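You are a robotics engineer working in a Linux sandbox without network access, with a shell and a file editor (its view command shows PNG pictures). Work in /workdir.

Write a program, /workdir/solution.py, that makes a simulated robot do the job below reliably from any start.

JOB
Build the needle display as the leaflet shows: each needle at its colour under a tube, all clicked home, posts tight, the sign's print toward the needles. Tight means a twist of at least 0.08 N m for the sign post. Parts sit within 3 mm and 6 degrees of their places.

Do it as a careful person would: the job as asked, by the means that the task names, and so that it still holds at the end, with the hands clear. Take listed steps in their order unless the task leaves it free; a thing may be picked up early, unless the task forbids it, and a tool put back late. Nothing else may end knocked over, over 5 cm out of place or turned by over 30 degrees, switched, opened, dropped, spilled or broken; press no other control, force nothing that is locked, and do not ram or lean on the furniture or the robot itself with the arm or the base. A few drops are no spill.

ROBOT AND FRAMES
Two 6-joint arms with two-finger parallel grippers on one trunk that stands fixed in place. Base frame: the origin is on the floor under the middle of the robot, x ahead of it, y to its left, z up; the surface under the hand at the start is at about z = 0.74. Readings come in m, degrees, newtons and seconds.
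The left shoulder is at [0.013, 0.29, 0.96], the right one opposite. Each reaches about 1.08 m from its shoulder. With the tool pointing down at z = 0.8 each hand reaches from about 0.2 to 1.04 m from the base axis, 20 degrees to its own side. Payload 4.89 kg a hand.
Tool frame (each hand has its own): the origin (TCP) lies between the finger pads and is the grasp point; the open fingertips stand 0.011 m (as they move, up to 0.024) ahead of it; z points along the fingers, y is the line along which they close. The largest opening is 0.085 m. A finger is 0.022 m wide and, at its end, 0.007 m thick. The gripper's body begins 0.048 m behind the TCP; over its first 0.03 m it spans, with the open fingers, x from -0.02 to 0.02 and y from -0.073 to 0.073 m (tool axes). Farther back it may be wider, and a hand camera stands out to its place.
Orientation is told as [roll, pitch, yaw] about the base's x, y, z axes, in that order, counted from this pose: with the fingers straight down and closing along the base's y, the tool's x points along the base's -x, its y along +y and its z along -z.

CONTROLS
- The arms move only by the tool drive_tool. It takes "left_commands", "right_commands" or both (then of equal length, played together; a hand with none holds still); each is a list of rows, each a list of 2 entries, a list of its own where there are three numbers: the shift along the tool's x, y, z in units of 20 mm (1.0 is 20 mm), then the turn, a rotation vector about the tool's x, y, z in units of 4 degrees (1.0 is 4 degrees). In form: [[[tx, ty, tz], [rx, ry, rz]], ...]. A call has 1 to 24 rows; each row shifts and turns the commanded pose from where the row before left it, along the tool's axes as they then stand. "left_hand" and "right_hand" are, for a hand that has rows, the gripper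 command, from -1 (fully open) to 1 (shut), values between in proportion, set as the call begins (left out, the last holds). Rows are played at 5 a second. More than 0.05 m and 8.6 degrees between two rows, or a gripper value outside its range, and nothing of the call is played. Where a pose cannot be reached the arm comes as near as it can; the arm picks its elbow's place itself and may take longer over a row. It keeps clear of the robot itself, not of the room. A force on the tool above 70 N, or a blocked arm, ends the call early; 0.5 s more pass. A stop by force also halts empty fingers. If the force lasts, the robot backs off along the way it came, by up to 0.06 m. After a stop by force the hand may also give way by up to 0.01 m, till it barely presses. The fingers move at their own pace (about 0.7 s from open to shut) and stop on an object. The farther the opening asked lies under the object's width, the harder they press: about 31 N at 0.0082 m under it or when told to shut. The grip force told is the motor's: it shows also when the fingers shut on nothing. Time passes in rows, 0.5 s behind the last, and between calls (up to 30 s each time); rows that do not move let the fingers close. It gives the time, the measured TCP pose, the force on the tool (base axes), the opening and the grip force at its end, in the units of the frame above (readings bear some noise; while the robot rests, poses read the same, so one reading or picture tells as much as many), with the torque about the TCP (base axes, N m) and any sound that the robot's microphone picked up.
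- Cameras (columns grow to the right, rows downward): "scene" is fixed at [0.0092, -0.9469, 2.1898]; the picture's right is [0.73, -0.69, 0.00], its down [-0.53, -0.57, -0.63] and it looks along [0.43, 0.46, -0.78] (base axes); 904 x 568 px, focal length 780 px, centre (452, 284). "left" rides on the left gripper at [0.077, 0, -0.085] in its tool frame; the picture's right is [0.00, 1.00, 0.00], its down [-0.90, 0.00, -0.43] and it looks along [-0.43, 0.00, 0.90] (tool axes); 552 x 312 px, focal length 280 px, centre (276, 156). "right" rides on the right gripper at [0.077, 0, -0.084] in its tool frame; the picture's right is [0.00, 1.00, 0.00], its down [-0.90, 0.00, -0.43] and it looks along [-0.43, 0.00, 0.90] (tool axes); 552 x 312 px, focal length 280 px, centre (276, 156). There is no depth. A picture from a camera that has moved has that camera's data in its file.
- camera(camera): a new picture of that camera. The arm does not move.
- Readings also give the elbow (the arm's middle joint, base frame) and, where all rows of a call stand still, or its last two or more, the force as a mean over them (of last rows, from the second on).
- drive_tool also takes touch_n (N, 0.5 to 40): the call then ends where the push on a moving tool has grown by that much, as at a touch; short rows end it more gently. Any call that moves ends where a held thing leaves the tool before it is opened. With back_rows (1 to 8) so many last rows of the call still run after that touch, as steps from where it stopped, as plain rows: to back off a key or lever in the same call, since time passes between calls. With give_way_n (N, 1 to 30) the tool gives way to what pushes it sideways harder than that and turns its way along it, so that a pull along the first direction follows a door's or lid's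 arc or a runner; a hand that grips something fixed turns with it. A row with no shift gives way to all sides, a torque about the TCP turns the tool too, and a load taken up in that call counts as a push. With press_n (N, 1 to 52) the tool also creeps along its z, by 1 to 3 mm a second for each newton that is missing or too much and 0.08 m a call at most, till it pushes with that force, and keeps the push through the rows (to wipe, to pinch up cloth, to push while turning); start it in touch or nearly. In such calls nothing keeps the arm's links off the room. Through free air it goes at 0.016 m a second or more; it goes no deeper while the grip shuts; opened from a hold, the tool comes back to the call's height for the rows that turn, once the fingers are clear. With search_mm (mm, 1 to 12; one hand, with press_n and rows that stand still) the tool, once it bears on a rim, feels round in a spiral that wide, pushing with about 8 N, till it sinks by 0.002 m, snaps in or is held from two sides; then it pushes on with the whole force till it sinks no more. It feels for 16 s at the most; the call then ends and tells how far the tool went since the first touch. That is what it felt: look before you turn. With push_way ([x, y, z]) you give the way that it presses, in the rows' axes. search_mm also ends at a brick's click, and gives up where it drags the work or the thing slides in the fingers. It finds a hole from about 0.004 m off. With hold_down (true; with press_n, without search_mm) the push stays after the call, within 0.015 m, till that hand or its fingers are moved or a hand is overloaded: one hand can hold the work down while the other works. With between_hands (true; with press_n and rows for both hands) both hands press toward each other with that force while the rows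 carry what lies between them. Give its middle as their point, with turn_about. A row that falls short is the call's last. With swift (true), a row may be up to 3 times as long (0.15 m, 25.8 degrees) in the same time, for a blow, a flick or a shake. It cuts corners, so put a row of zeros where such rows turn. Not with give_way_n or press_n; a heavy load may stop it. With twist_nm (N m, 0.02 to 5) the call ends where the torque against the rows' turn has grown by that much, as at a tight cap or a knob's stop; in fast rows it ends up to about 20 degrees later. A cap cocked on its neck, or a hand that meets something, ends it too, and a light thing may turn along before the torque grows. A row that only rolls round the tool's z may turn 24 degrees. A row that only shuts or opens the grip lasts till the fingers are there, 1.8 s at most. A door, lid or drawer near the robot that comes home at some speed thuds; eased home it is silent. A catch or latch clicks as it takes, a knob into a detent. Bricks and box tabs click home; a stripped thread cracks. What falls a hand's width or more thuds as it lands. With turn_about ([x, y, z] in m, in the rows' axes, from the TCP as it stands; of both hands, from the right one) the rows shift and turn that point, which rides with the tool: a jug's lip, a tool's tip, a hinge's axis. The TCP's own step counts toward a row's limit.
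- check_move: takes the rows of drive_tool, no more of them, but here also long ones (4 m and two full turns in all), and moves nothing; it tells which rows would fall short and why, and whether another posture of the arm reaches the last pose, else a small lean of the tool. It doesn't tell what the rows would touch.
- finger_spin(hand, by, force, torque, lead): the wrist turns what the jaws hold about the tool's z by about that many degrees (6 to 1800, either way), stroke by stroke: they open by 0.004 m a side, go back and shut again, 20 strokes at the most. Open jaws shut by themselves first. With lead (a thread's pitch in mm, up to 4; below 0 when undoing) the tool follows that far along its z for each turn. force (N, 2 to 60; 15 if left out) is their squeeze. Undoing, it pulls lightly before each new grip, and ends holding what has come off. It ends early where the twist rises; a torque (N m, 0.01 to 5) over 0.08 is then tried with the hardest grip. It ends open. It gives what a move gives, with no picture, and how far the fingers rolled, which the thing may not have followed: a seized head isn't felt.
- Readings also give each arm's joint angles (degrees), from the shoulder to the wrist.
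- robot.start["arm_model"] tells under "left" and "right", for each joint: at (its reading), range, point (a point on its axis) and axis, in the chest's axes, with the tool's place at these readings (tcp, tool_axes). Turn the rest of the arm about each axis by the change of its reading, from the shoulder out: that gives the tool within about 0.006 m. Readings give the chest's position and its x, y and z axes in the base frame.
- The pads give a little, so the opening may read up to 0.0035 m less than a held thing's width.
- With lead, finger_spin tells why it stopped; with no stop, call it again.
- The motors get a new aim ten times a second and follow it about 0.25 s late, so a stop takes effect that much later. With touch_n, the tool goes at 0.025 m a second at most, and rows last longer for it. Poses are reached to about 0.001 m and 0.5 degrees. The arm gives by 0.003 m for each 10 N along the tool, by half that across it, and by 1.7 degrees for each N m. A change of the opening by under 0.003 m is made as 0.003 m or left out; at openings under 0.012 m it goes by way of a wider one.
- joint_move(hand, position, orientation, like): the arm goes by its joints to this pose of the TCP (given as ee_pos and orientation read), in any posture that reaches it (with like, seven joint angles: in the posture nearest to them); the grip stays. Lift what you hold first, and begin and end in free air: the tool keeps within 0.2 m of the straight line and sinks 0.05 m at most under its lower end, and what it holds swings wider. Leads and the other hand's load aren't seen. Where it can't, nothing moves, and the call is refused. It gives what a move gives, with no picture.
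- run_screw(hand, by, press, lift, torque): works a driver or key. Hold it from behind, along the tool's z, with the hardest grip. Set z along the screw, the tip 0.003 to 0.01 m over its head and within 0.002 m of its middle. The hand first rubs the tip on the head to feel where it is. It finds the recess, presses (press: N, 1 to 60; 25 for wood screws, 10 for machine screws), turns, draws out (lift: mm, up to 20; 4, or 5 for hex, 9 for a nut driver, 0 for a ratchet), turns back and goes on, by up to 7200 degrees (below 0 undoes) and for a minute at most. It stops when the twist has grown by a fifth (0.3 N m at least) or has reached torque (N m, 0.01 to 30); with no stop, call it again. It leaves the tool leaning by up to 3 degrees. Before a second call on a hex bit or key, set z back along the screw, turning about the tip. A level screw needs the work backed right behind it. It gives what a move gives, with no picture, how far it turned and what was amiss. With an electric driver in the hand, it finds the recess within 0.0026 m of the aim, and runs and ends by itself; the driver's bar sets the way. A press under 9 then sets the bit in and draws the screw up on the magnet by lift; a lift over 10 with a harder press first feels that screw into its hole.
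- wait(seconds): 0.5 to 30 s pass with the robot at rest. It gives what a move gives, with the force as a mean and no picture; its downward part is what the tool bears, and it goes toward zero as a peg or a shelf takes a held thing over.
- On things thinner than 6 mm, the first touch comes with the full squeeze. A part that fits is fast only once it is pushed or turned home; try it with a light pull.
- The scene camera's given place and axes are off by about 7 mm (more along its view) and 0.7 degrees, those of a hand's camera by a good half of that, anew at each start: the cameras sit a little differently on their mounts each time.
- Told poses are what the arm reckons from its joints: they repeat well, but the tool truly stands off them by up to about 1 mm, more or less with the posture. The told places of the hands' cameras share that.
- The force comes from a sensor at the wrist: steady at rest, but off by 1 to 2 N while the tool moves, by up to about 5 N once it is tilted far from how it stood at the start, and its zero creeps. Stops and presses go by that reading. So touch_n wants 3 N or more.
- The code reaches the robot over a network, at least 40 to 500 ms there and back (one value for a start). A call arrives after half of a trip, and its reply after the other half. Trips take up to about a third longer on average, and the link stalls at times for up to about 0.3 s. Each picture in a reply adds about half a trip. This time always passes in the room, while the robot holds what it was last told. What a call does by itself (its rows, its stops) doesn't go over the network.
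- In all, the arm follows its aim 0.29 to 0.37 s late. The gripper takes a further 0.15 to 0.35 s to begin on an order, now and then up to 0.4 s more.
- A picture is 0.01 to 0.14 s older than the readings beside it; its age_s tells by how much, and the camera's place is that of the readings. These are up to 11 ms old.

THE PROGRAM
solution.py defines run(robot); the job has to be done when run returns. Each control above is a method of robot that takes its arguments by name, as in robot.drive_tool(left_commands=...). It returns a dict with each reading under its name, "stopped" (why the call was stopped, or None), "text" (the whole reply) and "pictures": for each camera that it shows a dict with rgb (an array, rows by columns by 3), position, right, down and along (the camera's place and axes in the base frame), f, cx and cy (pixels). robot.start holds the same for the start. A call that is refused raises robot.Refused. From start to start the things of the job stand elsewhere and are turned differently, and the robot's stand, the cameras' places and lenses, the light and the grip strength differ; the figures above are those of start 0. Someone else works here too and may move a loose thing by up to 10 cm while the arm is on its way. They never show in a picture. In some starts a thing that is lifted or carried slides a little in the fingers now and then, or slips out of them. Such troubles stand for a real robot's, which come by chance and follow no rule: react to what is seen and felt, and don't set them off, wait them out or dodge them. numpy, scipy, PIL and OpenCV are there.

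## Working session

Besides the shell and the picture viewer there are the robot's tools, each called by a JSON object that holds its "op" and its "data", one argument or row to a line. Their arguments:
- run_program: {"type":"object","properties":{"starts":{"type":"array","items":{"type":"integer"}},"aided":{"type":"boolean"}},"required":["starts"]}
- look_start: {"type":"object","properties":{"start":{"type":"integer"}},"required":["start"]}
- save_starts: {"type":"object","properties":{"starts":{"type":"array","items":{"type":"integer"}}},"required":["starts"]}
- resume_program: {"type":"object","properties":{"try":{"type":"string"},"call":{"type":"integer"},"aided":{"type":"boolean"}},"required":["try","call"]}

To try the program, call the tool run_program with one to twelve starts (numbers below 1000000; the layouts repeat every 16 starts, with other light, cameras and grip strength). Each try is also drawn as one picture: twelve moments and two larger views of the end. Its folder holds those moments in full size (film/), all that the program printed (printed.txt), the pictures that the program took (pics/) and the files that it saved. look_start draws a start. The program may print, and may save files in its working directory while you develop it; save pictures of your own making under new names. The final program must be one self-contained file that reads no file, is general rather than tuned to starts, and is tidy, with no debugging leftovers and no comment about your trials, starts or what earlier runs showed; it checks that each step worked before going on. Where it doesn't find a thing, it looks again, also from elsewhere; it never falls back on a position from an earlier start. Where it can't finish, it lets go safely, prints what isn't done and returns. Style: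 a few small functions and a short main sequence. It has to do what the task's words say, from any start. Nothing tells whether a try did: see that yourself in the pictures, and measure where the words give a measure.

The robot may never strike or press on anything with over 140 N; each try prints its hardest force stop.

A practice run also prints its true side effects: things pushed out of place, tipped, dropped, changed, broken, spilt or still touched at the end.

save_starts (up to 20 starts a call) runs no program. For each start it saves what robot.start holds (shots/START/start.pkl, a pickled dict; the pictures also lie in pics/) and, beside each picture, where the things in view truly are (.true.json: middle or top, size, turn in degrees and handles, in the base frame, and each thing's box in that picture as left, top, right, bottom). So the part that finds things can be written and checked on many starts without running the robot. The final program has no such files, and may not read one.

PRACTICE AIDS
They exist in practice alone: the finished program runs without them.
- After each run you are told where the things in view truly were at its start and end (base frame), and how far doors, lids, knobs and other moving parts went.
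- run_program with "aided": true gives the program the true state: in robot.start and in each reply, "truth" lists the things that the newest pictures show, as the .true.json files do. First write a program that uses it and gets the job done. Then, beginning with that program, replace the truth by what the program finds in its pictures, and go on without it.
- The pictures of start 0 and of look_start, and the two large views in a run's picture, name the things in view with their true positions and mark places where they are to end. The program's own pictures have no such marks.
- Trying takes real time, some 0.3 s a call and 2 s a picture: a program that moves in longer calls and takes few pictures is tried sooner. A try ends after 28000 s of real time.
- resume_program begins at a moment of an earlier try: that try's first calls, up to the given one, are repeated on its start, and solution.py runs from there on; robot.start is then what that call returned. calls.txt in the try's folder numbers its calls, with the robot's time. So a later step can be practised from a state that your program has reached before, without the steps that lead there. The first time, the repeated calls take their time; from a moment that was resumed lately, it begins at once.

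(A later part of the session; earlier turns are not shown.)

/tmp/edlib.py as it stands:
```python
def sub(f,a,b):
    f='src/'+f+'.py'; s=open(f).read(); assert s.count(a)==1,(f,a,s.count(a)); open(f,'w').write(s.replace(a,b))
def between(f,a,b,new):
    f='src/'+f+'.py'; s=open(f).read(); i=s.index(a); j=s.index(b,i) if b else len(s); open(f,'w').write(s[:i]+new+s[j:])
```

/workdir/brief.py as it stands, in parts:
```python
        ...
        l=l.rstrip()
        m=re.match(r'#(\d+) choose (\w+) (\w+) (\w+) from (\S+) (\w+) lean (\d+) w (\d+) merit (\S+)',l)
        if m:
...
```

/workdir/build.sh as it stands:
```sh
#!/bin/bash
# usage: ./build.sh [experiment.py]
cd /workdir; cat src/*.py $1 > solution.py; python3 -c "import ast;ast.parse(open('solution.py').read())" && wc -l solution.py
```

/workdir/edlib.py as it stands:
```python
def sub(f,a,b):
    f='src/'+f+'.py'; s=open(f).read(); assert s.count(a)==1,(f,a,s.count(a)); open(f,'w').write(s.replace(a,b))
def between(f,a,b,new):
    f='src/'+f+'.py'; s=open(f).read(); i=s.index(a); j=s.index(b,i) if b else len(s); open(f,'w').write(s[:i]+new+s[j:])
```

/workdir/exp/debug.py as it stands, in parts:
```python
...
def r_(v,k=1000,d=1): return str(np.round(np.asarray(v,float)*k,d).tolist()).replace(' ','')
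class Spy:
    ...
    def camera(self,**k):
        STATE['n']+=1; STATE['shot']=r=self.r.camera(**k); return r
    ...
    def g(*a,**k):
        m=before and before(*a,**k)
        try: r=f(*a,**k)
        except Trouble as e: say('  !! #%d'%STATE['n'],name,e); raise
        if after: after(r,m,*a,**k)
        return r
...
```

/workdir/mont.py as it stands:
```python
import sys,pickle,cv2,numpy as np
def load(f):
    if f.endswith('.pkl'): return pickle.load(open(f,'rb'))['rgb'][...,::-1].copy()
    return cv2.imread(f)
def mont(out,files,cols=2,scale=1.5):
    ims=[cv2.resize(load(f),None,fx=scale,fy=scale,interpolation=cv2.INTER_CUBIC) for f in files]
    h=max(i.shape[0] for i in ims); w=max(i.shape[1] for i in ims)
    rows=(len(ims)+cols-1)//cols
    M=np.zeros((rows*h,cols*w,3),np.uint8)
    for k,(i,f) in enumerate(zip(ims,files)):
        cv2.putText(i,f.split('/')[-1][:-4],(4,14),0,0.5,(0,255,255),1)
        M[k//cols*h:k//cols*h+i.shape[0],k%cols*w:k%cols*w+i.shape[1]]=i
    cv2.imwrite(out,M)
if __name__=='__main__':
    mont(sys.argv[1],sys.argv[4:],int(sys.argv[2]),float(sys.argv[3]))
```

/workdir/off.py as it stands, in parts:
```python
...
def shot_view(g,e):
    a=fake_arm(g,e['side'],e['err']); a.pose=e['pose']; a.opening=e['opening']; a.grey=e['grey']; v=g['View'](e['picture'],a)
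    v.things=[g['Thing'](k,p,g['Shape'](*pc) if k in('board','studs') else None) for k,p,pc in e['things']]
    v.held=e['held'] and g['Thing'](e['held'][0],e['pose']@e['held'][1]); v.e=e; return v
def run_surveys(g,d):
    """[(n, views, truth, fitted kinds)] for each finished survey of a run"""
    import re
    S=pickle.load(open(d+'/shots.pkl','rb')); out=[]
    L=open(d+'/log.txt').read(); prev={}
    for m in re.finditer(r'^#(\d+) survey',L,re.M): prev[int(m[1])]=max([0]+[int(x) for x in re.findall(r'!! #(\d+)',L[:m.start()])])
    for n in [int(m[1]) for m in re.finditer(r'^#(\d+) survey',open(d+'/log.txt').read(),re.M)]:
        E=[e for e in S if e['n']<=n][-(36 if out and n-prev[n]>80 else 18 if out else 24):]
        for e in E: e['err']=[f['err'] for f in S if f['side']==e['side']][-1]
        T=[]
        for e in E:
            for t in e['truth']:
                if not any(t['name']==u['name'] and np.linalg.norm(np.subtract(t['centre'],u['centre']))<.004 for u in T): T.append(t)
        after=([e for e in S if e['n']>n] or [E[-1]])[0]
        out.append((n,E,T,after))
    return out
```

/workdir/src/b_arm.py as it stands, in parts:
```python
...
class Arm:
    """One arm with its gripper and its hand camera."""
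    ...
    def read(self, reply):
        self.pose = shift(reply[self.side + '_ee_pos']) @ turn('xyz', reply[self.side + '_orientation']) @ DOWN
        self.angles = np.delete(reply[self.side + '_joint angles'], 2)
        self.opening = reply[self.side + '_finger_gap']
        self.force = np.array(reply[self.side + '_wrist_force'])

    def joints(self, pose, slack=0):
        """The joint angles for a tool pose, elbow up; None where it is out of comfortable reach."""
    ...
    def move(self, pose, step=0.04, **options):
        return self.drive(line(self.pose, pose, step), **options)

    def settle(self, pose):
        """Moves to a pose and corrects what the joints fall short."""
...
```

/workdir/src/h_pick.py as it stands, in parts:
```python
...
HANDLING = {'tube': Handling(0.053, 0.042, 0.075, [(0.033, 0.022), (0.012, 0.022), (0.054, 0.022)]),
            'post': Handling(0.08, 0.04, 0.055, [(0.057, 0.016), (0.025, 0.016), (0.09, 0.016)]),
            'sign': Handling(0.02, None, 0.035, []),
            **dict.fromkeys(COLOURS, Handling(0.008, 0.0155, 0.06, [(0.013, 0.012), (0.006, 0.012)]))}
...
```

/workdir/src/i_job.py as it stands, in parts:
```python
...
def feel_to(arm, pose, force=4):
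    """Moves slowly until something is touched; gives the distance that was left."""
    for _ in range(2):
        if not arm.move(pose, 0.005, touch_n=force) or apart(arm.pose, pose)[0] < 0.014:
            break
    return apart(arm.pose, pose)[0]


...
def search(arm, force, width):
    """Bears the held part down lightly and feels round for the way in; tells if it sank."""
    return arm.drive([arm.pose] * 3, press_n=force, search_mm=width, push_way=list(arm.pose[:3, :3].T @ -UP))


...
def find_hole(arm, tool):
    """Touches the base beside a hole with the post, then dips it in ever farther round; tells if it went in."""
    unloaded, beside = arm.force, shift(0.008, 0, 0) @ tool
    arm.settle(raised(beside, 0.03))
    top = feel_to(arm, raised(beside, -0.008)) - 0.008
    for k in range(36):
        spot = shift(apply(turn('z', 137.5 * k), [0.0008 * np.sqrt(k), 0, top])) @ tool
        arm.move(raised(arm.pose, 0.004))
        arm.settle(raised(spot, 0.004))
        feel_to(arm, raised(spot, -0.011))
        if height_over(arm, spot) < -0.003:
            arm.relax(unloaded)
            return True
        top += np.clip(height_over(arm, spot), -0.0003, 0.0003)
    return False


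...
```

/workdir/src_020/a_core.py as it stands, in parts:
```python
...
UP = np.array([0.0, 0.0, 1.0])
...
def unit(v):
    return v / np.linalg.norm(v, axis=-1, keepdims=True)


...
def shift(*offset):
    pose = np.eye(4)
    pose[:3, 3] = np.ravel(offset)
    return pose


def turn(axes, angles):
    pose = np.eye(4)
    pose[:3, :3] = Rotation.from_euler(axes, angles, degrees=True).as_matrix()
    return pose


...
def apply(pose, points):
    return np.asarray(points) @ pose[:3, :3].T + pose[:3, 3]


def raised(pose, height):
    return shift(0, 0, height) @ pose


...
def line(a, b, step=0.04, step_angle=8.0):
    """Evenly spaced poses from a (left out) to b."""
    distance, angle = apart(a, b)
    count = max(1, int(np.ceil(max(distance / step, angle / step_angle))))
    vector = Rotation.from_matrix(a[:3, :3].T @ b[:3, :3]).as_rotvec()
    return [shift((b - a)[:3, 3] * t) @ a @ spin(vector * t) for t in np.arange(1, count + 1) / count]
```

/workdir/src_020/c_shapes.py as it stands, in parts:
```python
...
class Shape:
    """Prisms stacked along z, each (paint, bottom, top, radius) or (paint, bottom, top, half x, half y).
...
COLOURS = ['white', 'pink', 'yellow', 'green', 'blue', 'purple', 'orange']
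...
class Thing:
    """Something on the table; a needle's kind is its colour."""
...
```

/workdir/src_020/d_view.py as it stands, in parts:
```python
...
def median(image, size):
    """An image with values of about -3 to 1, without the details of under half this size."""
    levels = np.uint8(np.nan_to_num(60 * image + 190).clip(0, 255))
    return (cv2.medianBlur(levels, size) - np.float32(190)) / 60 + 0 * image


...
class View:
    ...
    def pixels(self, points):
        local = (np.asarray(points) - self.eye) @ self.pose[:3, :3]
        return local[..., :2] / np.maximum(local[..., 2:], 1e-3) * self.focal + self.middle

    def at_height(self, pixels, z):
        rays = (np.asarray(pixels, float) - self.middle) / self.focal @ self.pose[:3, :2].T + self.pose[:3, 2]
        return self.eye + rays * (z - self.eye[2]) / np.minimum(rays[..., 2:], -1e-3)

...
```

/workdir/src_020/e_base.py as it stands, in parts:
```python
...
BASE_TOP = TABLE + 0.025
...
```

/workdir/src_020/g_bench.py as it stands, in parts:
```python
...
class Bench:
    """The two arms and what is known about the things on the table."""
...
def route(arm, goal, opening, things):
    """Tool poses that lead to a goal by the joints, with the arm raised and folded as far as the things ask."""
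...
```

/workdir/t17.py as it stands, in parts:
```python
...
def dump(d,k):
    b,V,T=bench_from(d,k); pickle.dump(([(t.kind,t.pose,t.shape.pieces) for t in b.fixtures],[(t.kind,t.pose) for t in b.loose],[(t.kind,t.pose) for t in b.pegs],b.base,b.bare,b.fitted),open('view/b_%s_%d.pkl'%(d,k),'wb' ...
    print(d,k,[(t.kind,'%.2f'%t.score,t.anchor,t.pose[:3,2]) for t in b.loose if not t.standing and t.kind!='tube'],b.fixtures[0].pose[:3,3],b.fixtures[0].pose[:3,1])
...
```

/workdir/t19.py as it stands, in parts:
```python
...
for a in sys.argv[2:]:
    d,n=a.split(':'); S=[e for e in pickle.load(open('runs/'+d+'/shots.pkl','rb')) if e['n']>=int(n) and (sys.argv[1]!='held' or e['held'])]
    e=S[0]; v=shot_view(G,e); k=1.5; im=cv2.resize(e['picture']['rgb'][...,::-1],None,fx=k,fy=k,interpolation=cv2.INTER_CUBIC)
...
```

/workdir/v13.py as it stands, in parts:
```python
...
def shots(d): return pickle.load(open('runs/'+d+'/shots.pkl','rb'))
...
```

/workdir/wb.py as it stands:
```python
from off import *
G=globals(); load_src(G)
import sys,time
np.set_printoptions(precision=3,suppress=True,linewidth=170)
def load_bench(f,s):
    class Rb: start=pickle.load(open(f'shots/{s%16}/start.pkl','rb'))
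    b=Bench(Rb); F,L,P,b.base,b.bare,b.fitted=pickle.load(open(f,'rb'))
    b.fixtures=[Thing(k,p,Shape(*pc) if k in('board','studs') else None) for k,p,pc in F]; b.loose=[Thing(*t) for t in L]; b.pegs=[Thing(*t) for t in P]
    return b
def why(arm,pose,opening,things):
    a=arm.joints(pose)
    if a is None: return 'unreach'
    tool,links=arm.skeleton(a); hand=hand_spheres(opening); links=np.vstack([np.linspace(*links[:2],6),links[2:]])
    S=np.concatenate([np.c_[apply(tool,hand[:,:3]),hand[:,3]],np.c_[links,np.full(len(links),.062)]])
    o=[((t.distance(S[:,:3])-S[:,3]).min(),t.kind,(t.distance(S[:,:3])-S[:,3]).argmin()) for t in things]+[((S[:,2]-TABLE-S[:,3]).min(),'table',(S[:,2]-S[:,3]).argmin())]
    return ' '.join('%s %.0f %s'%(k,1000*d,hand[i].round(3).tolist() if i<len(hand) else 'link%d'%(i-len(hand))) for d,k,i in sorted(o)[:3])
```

View /workdir/view/w.png

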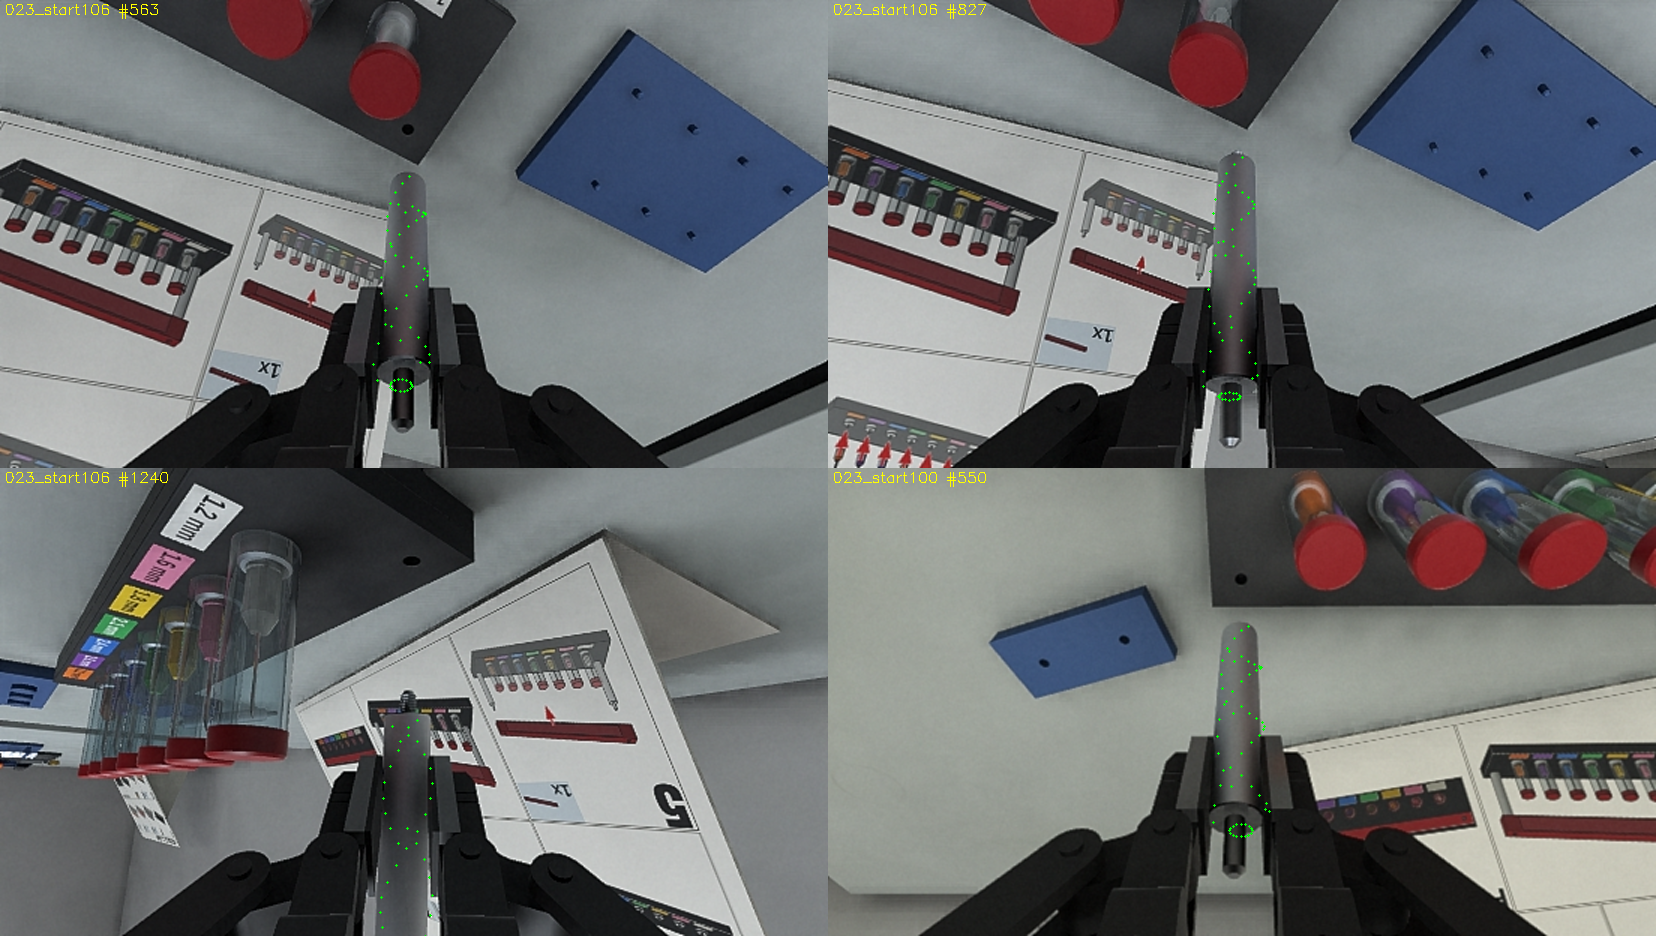

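```bash
cd /workdir && export OMP_NUM_THREADS=1 && cat > t20.py <<'E'
from wb import *
import glob,re
def hole_px(v,p):
    u=v.pixels(p); g=cv2.GaussianBlur(v.rgb.mean(2),(0,0),1.2); x,y=np.int32(u+.5); r=12
    if not(r<x<552-r and r<y<312-r): return None
    w=g[y-r:y+r+1,x-r:x+r+1]; m=w<(w.min()+np.median(w))/2
    lab,n=ndimage.label(m); k=lab[np.unravel_index(w.argmin(),w.shape)]
    if (lab==k).sum()>90: return None
    c=ndimage.center_of_mass(lab==k); return np.array([x-r+c[1],y-r+c[0]])
for d in sorted(glob.glob('runs/02[03]_*')):
    L=open(d+'/log.txt').read()
    for e in pickle.load(open(d+'/shots.pkl','rb')):
        if e['held'] and e['held'][0]=='post':
            v=shot_view(G,e); foot=(e['pose']@e['held'][1])[:3,3]; p=np.array([*foot[:2],BASE_TOP]); u=hole_px(v,p)
            seg=L[L.index('#%d '%min(int(n) for n in re.findall(r'#(\d+) ',L) if int(n)>e['n'])):]; seg=seg[:re.search('home|HOME',seg).end()+20].split('\n')
            tr=[t for t in e['truth'] if 'tube' in t['name'] and t['centre'][2]>.795]; tr.sort(key=lambda t:t['centre'][1]); s=''
            if len(tr)>1:
                a,b=np.array(tr[0]['centre']),np.array(tr[-1]['centre']); ey=unit(b-a); ex=np.cross(ey,UP)
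                h=(b+.032*ey if np.linalg.norm(b-p)<np.linalg.norm(a-p) else a-.032*ey)+.0415*ex; s='truehole-aim %s'%((h-p)[:2]*1000).round(1)
            print(d[5:],e['n'],'y%.2f'%foot[1],'seen-aim',None if u is None else ((v.at_height(u,BASE_TOP)-p)[:2]*1000).round(1),s,'pecks',len(seg)-2,seg[-1].strip())
E
python3 t20.py
```

```text
020_start80 545 y0.06 seen-aim [0.3 0. ] truehole-aim [-0.4  1.3] pecks 8 #
020_start80 641 y-0.26 seen-aim [ 0.2 -0.4] truehole-aim [-0.6  0.7] pecks 5 #
020_start82 491 y0.21 seen-aim None truehole-aim [-0.5  1.1] pecks 4 
020_start82 576 y-0.11 seen-aim [ 0.2 -0.4] truehole-aim [-0.3  0.3] pecks 2 
020_start83 635 y0.11 seen-aim [0.6 1.1] truehole-aim [-0.9  1.2] pecks 5 #6
020_start83 726 y-0.21 seen-aim [-0.3 -0.2] truehole-aim [-1.4  1. ] pecks 2 #7
020_start87 610 y0.11 seen-aim [0.9 2.4] truehole-aim [-0.7 -1. ] pecks 2 #6
020_start87 686 y-0.21 seen-aim [0.1 0.5] truehole-aim [-1.5 -0.3] pecks 7 #
020_start88 410 y0.11 seen-aim [ 3.2 10.9] truehole-aim [1.1 0.4] pecks 2 #
020_start88 505 y-0.21 seen-aim [0.5 0.6] truehole-aim [0.6 1.1] pecks 2 #
020_start92 440 y0.16 seen-aim [0.7 3.2] truehole-aim [-1.4 -1.4] pecks 3 
020_start92 518 y-0.16 seen-aim [ 0.6 -0.4] truehole-aim [-1.6 -2.1] pecks 4 
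023_start100 456 y0.11 seen-aim [1.  1.8] truehole-aim [0.5 2.4] pecks 5 #4
023_start100 550 y-0.21 seen-aim [-0.5 -0.3] truehole-aim [-0.6  2.2] pecks 2 #5
023_start101 490 y0.16 seen-aim [0.  2.4] truehole-aim [-0.   1.1] pecks 2 #
023_start101 568 y-0.16 seen-aim [0.3 0.3] truehole-aim [1.1 0.6] pecks 2 #
023_start102 715 y0.11 seen-aim [1.  3.7] truehole-aim [-2.2  2.6] pecks 2 #
023_start102 792 y-0.21 seen-aim [ 0.6 -0.7] truehole-aim [-1.2  1.3] pecks 2 #8
023_start106 563 y0.06 seen-aim [ 0. -1.] truehole-aim [ 1.  -0.6] pecks 37 !!
023_start106 827 y0.06 seen-aim None truehole-aim [ 1.2 -0.5] pecks 37 !!
023_start106 1240 y0.06 seen-aim [0.4 0.1] truehole-aim [ 1.7 -0.7] pecks 2 #
023_start106 1412 y-0.26 seen-aim [ 0.3 -0.1] truehole-aim [2.  0.3] pecks 5 #
023_start107 512 y0.16 seen-aim [0.7 1.4] truehole-aim [-0.7  0.6] pecks 2 #5
023_start107 591 y-0.16 seen-aim [ 0.2 -1. ] truehole-aim [-1.3 -0.7] pecks 2 #
023_start109 509 y0.16 seen-aim [1.  0.4] truehole-aim [ 0.5 -0.3] pecks 3 
023_start109 649 y-0.16 seen-aim [-0.4 -0.3] truehole-aim [-0.9 -0.5] pecks 2 
023_start97 470 y0.21 seen-aim [ 3.9 11.9] truehole-aim [-0.4  1.9] pecks 2 
023_start97 545 y-0.11 seen-aim [ 0.  -0.3] truehole-aim [-0.3  1.1] pecks 3 
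```

```bash
cd /workdir && awk '/^#548 choose/{f=1} f&&/touch_n/{print $1,$7,$8,$10} /NOT HOME/{if(f)exit}' runs/023_start106/log.txt | tr '\n' ';' | cut -c1-1900; python3 mont.py view/w.png 2 1 runs/023_start106/film/07_1420s.png runs/023_start106/film/08_1759s.png
```

```text
#556 [-0.1,0.4,0.2] 0.4deg [0.3,0.6,-0.6];#568 [-0.1,0.0,13.3] 0.1deg [-0.1,0.2,0.2];#571 [0.6,-0.1,10.9] 0.3deg [0.5,0.2,0.6];#577 [-0.1,-0.1,11.0] 0.4deg [0.9,0.5,0.1];#583 [0.5,-0.1,10.9] 0.4deg [0.6,1.0,1.0];#586 [0.6,0.0,11.1] 0.5deg [1.0,0.6,0.9];#592 [0.1,0.3,11.2] 0.3deg [0.8,0.5,0.2];#598 [-0.5,0.6,10.8] 0.2deg [0.9,0.4,0.6];#601 [0.2,0.1,11.1] 0.3deg [0.7,0.9,0.2];#607 [-0.2,0.9,10.8] 0.4deg [0.4,0.7,0.6];#611 [0.5,0.4,11.1] 0.3deg [0.8,0.1,0.3];#614 [0.2,0.6,10.8] 0.2deg [0.2,0.9,0.9];#620 [0.6,0.5,11.1] 0.3deg [1.2,0.5,0.5];#626 [-0.2,-0.6,11.2] 0.2deg [0.3,1.1,0.2];#632 [-0.5,0.1,11.1] 0.2deg [0.8,0.7,1.1];#638 [-0.3,0.0,10.6] 0.1deg [0.3,-0.6,0.0];#644 [0.4,-0.0,11.0] 0.4deg [1.1,0.7,0.2];#648 [0.5,0.6,11.0] 0.2deg [0.7,0.5,0.0];#654 [-0.2,-0.1,11.1] 0.3deg [0.1,0.7,0.3];#657 [-0.5,-0.3,10.9] 0.4deg [0.9,0.0,0.6];#660 [0.5,0.4,11.1] 0.4deg [1.2,0.9,0.4];#665 [-0.2,0.0,10.9] 0.4deg [0.9,1.0,0.3];#668 [0.4,0.4,11.0] 0.3deg [0.8,0.6,0.1];#674 [-0.0,-0.3,10.8] 0.3deg [0.5,0.4,0.6];#678 [0.8,0.2,11.2] 0.3deg [0.5,0.9,0.3];#683 [0.7,-0.1,10.8] 0.3deg [0.7,0.9,0.4];#689 [0.4,0.1,11.0] 0.1deg [0.0,-0.1,0.5];#695 [0.5,-0.1,11.1] 0.1deg [1.6,0.5,0.9];#701 [-1.0,-0.3,10.8] 0.3deg [0.7,1.2,-0.2];#705 [0.2,0.3,11.0] 0.4deg [0.8,0.2,0.9];#711 [0.5,0.9,10.7] 0.3deg [0.9,0.9,1.0];#717 [-0.1,0.5,11.0] 0.4deg [0.6,0.6,0.8];#722 [0.2,0.3,11.2] 0.3deg [1.2,1.0,0.0];#728 [0.4,0.4,10.8] 0.3deg [1.1,0.4,0.5];#733 [0.2,0.1,11.2] 0.3deg [0.7,0.5,0.9];#739 [0.7,0.5,10.8] 0.2deg [0.6,0.6,1.3];#744 [0.2,0.6,11.1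] 0.3deg [0.8,0.5,1.7];#747 [0.3,0.3,10.7] 0.3deg [0.6,0.7,-0.1];
```

View /workdir/view/w.png

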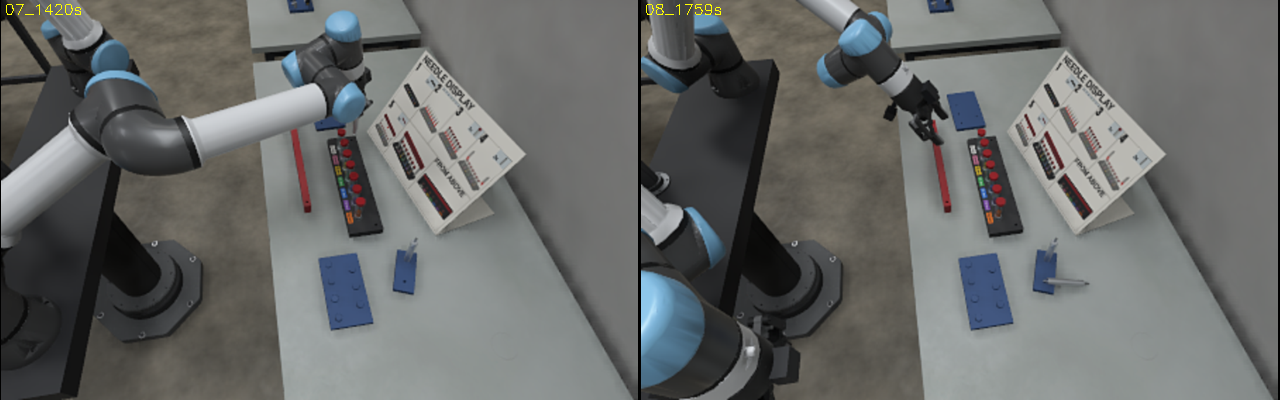

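```bash
cd /workdir && sed -n '822,832p' runs/023_start106/calls.txt; cat > exp/e13.py <<'E'

# practice only: maps where the post drops in
def run(robot):
    bench=Bench(Spy(robot)); arm=bench.arms[1]; tool=raised(arm.pose,-HANDLING['post'].rise)
    def truth():
        T=robot.camera(camera='right')['truth']; P=[t for t in T if 'post' in t['name'] and t['centre'][1]>0]
        U=sorted((t for t in T if 'tube' in t['name']),key=lambda t:-t['centre'][1])
        return [(r_(t['centre']),t['tilt']) for t in P+U[:1]+U[-1:]]
    print(truth())
    for y in (0,-.0008,.0008,-.0016):
        row=[]
        for x in np.arange(-.0024,.0017,.0008):
            spot=shift(x,y,.005)@tool
            arm.settle(raised(spot,.004)); feel_to(arm,raised(spot,-.011))
            d=arm.pose[:3,3]-tool[:3,3]; row.append(r_(d)); 
            if y==0 and abs(x+.0008)<1e-5: print(truth())
            arm.move(raised(arm.pose,.009-d[2]))
        print(*row)
E
./build.sh "exp/debug.py exp/e13.py"
```

```text
822 1818.8 s drive_tool
823 1819.9 s drive_tool
824 1821.1 s drive_tool
825 1822.3 s drive_tool
826 1823.4 s drive_tool
827 1823.7 s camera
828 1825.3 s drive_tool
829 1826.5 s drive_tool
830 1827.6 s drive_tool
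831 1828.7 s drive_tool
832 1831.0 s drive_tool
1501 solution.py
```

{"op": "resume_program", "data": {
  "try": "023_start106",
  "call": 826,
  "aided": true
}}

```text
start 106: the program ran to its end; ended at 1958 s after 108 calls; force stops 0; side effects: sd post is still touched; picture: runs/024_start106/film.png
truly, at the start (base frame, m): header sign middle [0.703, -0.005, 0.757], turned -90.0 degrees; white sample needle middle [0.851, 0.227, 0.779], turned -87.0 degrees; pink sample needle middle [0.796, 0.202, 0.779], turned -87.0 degrees; yellow sample needle middle [0.853, 0.182, 0.779], turned -87.0 degrees; green sample needle middle [0.792, 0.292, 0.779], turned -87.0 degrees; blue sample needle middle [0.798, 0.157, 0.779], turned -87.0 degrees; purple sample needle middle [0.794, 0.247, 0.779], turned -87.0 degrees; orange sample needle middle [0.849, 0.272, 0.779], turned -87.0 degrees; cover tube middle [0.658, -0.31, 0.752], turned 31.0 degrees; cover tube middle [0.68, -0.375, 0.752], turned 177.0 degrees; cover tube middle [0.675, -0.471, 0.752], turned 159.0 degrees; cover tube middle [0.733, -0.553, 0.752], turned 177.0 degrees; cover tube middle [0.793, -0.335, 0.764], turned -83.0 degrees; cover tube middle [0.788, -0.415, 0.789], turned -90.0 degrees; cover tube middle [0.804, -0.488, 0.764], turned 121.0 degrees; sign post middle [0.931, -0.365, 0.805], turned -112.0 degrees
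truly, at the end (base frame, m): header sign middle [0.703, -0.004, 0.757], turned -90.0 degrees; white sample needle middle [0.836, 0.026, 0.799], turned -82.0 degrees; pink sample needle middle [0.836, -0.016, 0.799], turned -100.0 degrees; yellow sample needle middle [0.835, -0.058, 0.799], turned -139.0 degrees; green sample needle middle [0.835, -0.1, 0.799], turned -120.0 degrees; blue sample needle middle [0.835, -0.142, 0.799], turned -135.0 degrees; purple sample needle middle [0.835, -0.184, 0.799], turned -116.0 degrees; orange sample needle middle [0.835, -0.226, 0.799], turned -115.0 degrees; cover tube middle [0.835, -0.142, 0.802], turned 133.0 degrees; cover tube middle [0.835, -0.184, 0.802], turned 137.0 degrees; cover tube middle [0.835, -0.058, 0.802], turned -34.0 degrees; cover tube middle [0.836, -0.016, 0.802], turned -105.0 degrees; cover tube middle [0.835, -0.1, 0.802], turned -150.0 degrees; cover tube middle [0.836, 0.026, 0.802], turned -60.0 degrees; cover tube middle [0.835, -0.226, 0.802], turned 103.0 degrees; sign post middle [0.876, 0.057, 0.828], turned -77.0 degrees
[('[877.0,59.0,874.0]', 0), ('[835.0,26.0,802.0]', 0), ('[835.0,-226.0,802.0]', 0)]
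[('[876.0,59.0,824.0]', 1), ('[835.0,26.0,802.0]', 0), ('[835.0,-226.0,802.0]', 0)]
[-2.1,-0.1,5.2] [-1.1,-0.3,5.1] [-0.5,-0.3,5.2] [0.4,-0.2,5.2] [1.0,0.0,4.7] [1.6,-0.8,0.1]
[-1.8,-1.0,5.0] [-2.3,-0.8,5.2] [-0.9,-0.9,5.1] [0.6,-0.9,5.1] [0.9,-0.8,5.2] [2.2,-1.0,5.1]
[-2.8,1.0,5.1] [-1.6,0.9,5.0] [-0.2,1.0,5.2] [0.4,1.1,5.2] [0.7,1.0,5.2] [2.0,1.1,5.1]
[-1.8,-2.2,5.0] [-1.6,-1.8,4.9] [-0.6,-1.1,5.0] [0.7,-2.2,4.9] [0.2,-2.1,5.1] [1.6,-1.1,4.8]
```

```bash
cd /workdir && python3 - <<'E'
from edlib import *
sub('i_job','''    for k in range(36):
        spot = shift(apply(turn('z', 137.5 * k), [0.0008 * np.sqrt(k), 0, top])) @ tool
''','''    for count, k in enumerate([*range(10), *range(20), *range(10), *range(50)]):
        spot = shift(apply(turn('z', 137.5 * count), [0.0007 * np.sqrt(k + 0.3 * (count > 0)), 0, top])) @ tool
''')
E
for d in runs/019_* ; do grep -A0 -H 'DROP_' $d/log.txt | sed 's/runs.//;s/.log.txt//' | cut -c1-90; done | head -50; cat > t21.py <<'E'
from wb import *
import glob,re
# each drop of a part: where from and where it came to rest (truth)
for d in sorted(glob.glob('runs/019_*')+glob.glob('runs/02[03]_*')):
    L=open(d+'/log.txt').read(); S=None; seen=set()
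    for m in re.finditer(r'!! #(\d+) (?:go DROP_(\w+?)_at_(\S+)|\w+ a part slipped)',L):
        n=int(m[1])
        if n in seen: continue
        seen.add(n); S=S or pickle.load(open(d+'/shots.pkl','rb'))
        ch=list(re.finditer(r'choose (\w+) (\w+) (\w+) from (\S+)',L[:m.start()]))[-1]; kind=ch[1].split('_'); name={'tube':'tube','post':'post','sign':'header'}.get(kind[-1],kind[0])
        def allof(E):
            o=[]
            for e in E:
                for t in e['truth']:
                    if name in t['name'] and all(np.linalg.norm(np.array(t['centre'])-c)>.012 for c in o): o.append(np.array(t['centre']))
            return o
        A=allof([e for e in S if e['n']<n][-3:]); B=allof([e for e in S if e['n']>n][2:18]); new=[b for b in B if all(np.linalg.norm(a-b)>.012 for a in A)]
        print(d[5:],n,ch[1],ch[3],'from',ch[4].replace('.0',''),'at',(m[3] or '').replace('.0',''),'->',[(b*1000).round().astype(int).tolist() for b in new])
E
OMP_NUM_THREADS=1 python3 t21.py
```

```text
019_start65:  !! #126 go DROP_green_at_[862.0,198.0,859.0]
--
019_start65:  !! #460 go DROP_tube_at_[803.0,-298.0,837.0]
--
019_start65:  !! #610 go DROP_tube_at_[690.0,-384.0,881.0]
--
019_start65:  !! #715 go DROP_post_at_[767.0,137.0,840.0]
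019_start68:  !! #169 go DROP_pink_at_[834.0,60.0,831.0]
019_start71:  !! #110 go DROP_blue_at_[839.0,170.0,815.0]
--
019_start71:  !! #252 go DROP_yellow_at_[836.0,-2.0,831.0]
--
019_start71:  !! #770 go DROP_tube_at_[849.0,-386.0,828.0]
--
019_start71:  !! #993 go DROP_post_at_[883.0,-252.0,809.0]
--
019_start71:  !! #2005 go DROP_sign_at_[860.0,-51.0,904.0]
019_start72:  !! #67 go DROP_orange_at_[949.0,23.0,863.0]
--
019_start72:  !! #126 go DROP_purple_at_[911.0,201.0,848.0]
019_start74:  !! #137 go DROP_orange_at_[836.0,-225.0,833.0]
--
019_start74:  !! #281 go DROP_green_at_[850.0,84.0,860.0]
--
019_start74:  !! #659 go DROP_tube_at_[822.0,-144.0,853.0]
--
019_start74:  !! #860 go DROP_post_at_[900.0,-374.0,873.0]
--
019_start74:  !! #1110 go DROP_sign_at_[814.0,-59.0,885.0]
019_start75:  !! #108 go DROP_blue_at_[836.0,-29.0,831.0]
--
019_start75:  !! #191 go DROP_yellow_at_[763.0,237.0,815.0]
--
019_start75:  !! #563 go DROP_post_at_[922.0,73.0,812.0]
019_start65 126 green_needle insert from [850,480,764] at [862,198,859] -> [[861, 200, 791]]
019_start65 460 blue_tube lay_down from [785,-337,764] at [803,-298,837] -> [[797, -461, 752]]
019_start65 610 orange_tube insert from [743,-420,752] at [690,-384,881] -> [[710, -382, 752]]
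019_start65 715 left_post insert from [873,-230,802] at [767,137,840] -> [[792, 152, 768]]
019_start68 169 pink_needle insert from [774,238,764] at [834,60,831] -> [[811, 33, 770]]
019_start68 344 pink_needle lay_down from [823,46,771] at  -> []
019_start68 397 pink_needle lay_down from [820,45,773] at  -> []
019_start68 494 pink_needle lay_down from [817,49,773] at  -> []
019_start71 110 blue_needle insert from [823,220,764] at [839,170,815] -> [[810, 182, 746]]
019_start71 192 yellow_needle insert from [881,232,764] at  -> [[846, 20, 791]]
019_start71 252 yellow_needle insert from [845,20,776] at [836,-2,831] -> [[875, 22, 770]]
019_start71 441 blue_needle lay_down from [796,190,746] at  -> []
019_start71 770 purple_tube lay_down from [805,-363,752] at [849,-386,828] -> [[771, -448, 752]]
019_start71 993 right_post insert from [889,-336,802] at [883,-252,809] -> []
019_start71 1486 right_post insert from [730,-226,748] at  -> []
019_start71 2005 sign insert from [663,-56,757] at [860,-51,904] -> []
019_start72 67 orange_needle insert from [932,328,764] at [949,23,863] -> [[1019, 52, 746]]
019_start72 126 purple_needle insert from [878,303,764] at [911,201,848] -> [[887, 151, 746]]
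019_start74 137 orange_needle insert from [835,-225,784] at [836,-225,833] -> [[820, -192, 770]]
019_start74 281 green_needle insert from [792,292,764] at [850,84,860] -> [[777, 89, 746]]
019_start74 659 blue_tube insert from [710,-227,752] at [822,-144,853] -> [[760, -128, 752]]
019_start74 860 left_post insert from [908,-420,802] at [900,-374,873] -> []
019_start74 1110 sign insert from [703,-4,757] at [814,-59,885] -> [[720, -55, 750]]
019_start75 108 blue_needle insert from [679,288,764] at [836,-29,831] -> [[873, -11, 770]]
019_start75 191 yellow_needle insert from [737,272,764] at [763,237,815] -> [[764, 238, 767]]
019_start75 563 left_post insert from [996,-289,802] at [922,73,812] -> [[931, 132, 748]]
020_start82 329 blue_tube lay_down from [757,-157,752] at  -> [[791, -499, 752]]
020_start83 168 pink_needle insert from [804,247,764] at  -> []
020_start83 432 blue_tube lay_down from [724,-362,764] at  -> [[720, -322, 764]]
020_start87 107 blue_needle insert from [824,220,764] at  -> [[857, 226, 758]]
023_start101 293 green_tube insert from [729,-143,752] at  -> [[693, -120, 752]]
023_start102 83 purple_needle insert from [787,302,764] at  -> [[761, 321, 746]]
023_start102 222 white_needle insert from [835,268,764] at  -> [[908, 168, 746]]
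023_start102 619 orange_tube insert from [702,-164,752] at  -> [[718, -271, 752]]
023_start105 287 green_tube insert from [662,-338,752] at  -> [[517, -246, 12]]
023_start106 329 blue_tube lay_down from [630,-327,752] at  -> [[735, -287, 752]]
023_start106 452 orange_tube lay_down from [776,-505,767] at  -> [[750, -170, 752]]
023_start106 1141 left_post lay_down from [707,-260,748] at  -> []
023_start109 135 green_needle insert from [805,434,764] at  -> [[929, 221, 746]]
```

```bash
cd /workdir && export OMP_NUM_THREADS=1 && cat > t22.py <<'E'
from wb import *
import glob
C=[]
for d in sorted(glob.glob('runs/02[03]_*')):
    S=pickle.load(open(d+'/shots.pkl','rb'))
    for a,b in zip(S,S[1:]):
        if b['held'] and not a['held'] and a['side']==b['side']: C.append(dict(d=d[5:],n=b['n'],side=b['side'],a=a['pose'],b=b['pose'],held=b['held'],opening=b['opening'],things=b['things']))
pickle.dump(C,open('view/carries.pkl','wb')); print(len(C))
E
python3 t22.py; cat > t23.py <<'E'
from wb import *
exec(os.environ.get('X','')) if (os:=__import__('os')) else 0
C=pickle.load(open('view/carries.pkl','rb'))
class Rb: start=pickle.load(open('shots/0/start.pkl','rb'))
import collections; R=collections.defaultdict(list); im=np.full((700,1300,3),255,np.uint8)
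for c in C:
    arm=Arm(Rb,c['side']); arm.pose=c['a']; arm.angles=arm.joints(c['a'],8); arm.held=Thing(*c['held']); things=[Thing(k,p,Shape(*pc)) for k,p,pc in c['things']]
    way=route(arm,c['b'],c['opening'],things)
    if not way: print('none',c['d'],c['n']); continue
    P=np.array([apply(w@arm.held.pose,arm.held.shape.length/2*UP) for w in [c['a']]+way]); k='needle' if c['held'][0] in COLOURS else c['held'][0]
    R[k].append([P[0,0],P[:,0].min(),P[:,0].max(),P[:,2].max(),len(way)])
    col={'needle':(0,160,0),'tube':(0,0,255),'post':(255,0,0),'sign':(0,0,0)}[k]
    cv2.polylines(im,[np.int32(np.c_[650-1000*P[:,1],1150-1000*P[:,0]])],False,col)
cv2.line(im,(0,550),(1300,550),(0,0,0),2); cv2.imwrite('view/w.png',im)
for k,r in R.items(): r=np.array(r); print(k,len(r)); print(np.percentile(r,[0,10,50,90,100],axis=0))
E
python3 t23.py
```

```text
239
needle 98
[[ 0.67   0.67   0.834  0.858  8.   ]
 [ 0.728  0.728  0.836  0.859  9.   ]
 [ 0.833  0.833  0.861  0.859 14.   ]
 [ 0.901  0.876  0.913  0.889 22.   ]
 [ 0.936  0.887  0.958  0.909 44.   ]]
tube 100
[[ 0.621  0.621  0.834  0.877 14.   ]
 [ 0.667  0.667  0.835  0.881 20.   ]
 [ 0.724  0.722  0.839  0.892 24.   ]
 [ 0.834  0.834  0.887  0.912 34.2  ]
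 [ 0.925  0.856  0.927  0.967 62.   ]]
post 28
[[ 0.711  0.71   0.875  0.873  4.   ]
 [ 0.87   0.867  0.887  0.874  5.   ]
 [ 0.928  0.877  0.939  0.874 16.   ]
 [ 1.004  0.926  1.004  0.941 28.   ]
 [ 1.041  0.927  1.041  1.061 31.   ]]
sign 13
[[ 0.619  0.617  0.874  0.921 12.   ]
 [ 0.666  0.665  0.874  0.921 13.4  ]
 [ 0.677  0.677  0.877  0.922 18.   ]
 [ 0.722  0.715  0.915  1.032 44.4  ]
 [ 0.735  0.734  0.926  1.034 45.   ]]
```

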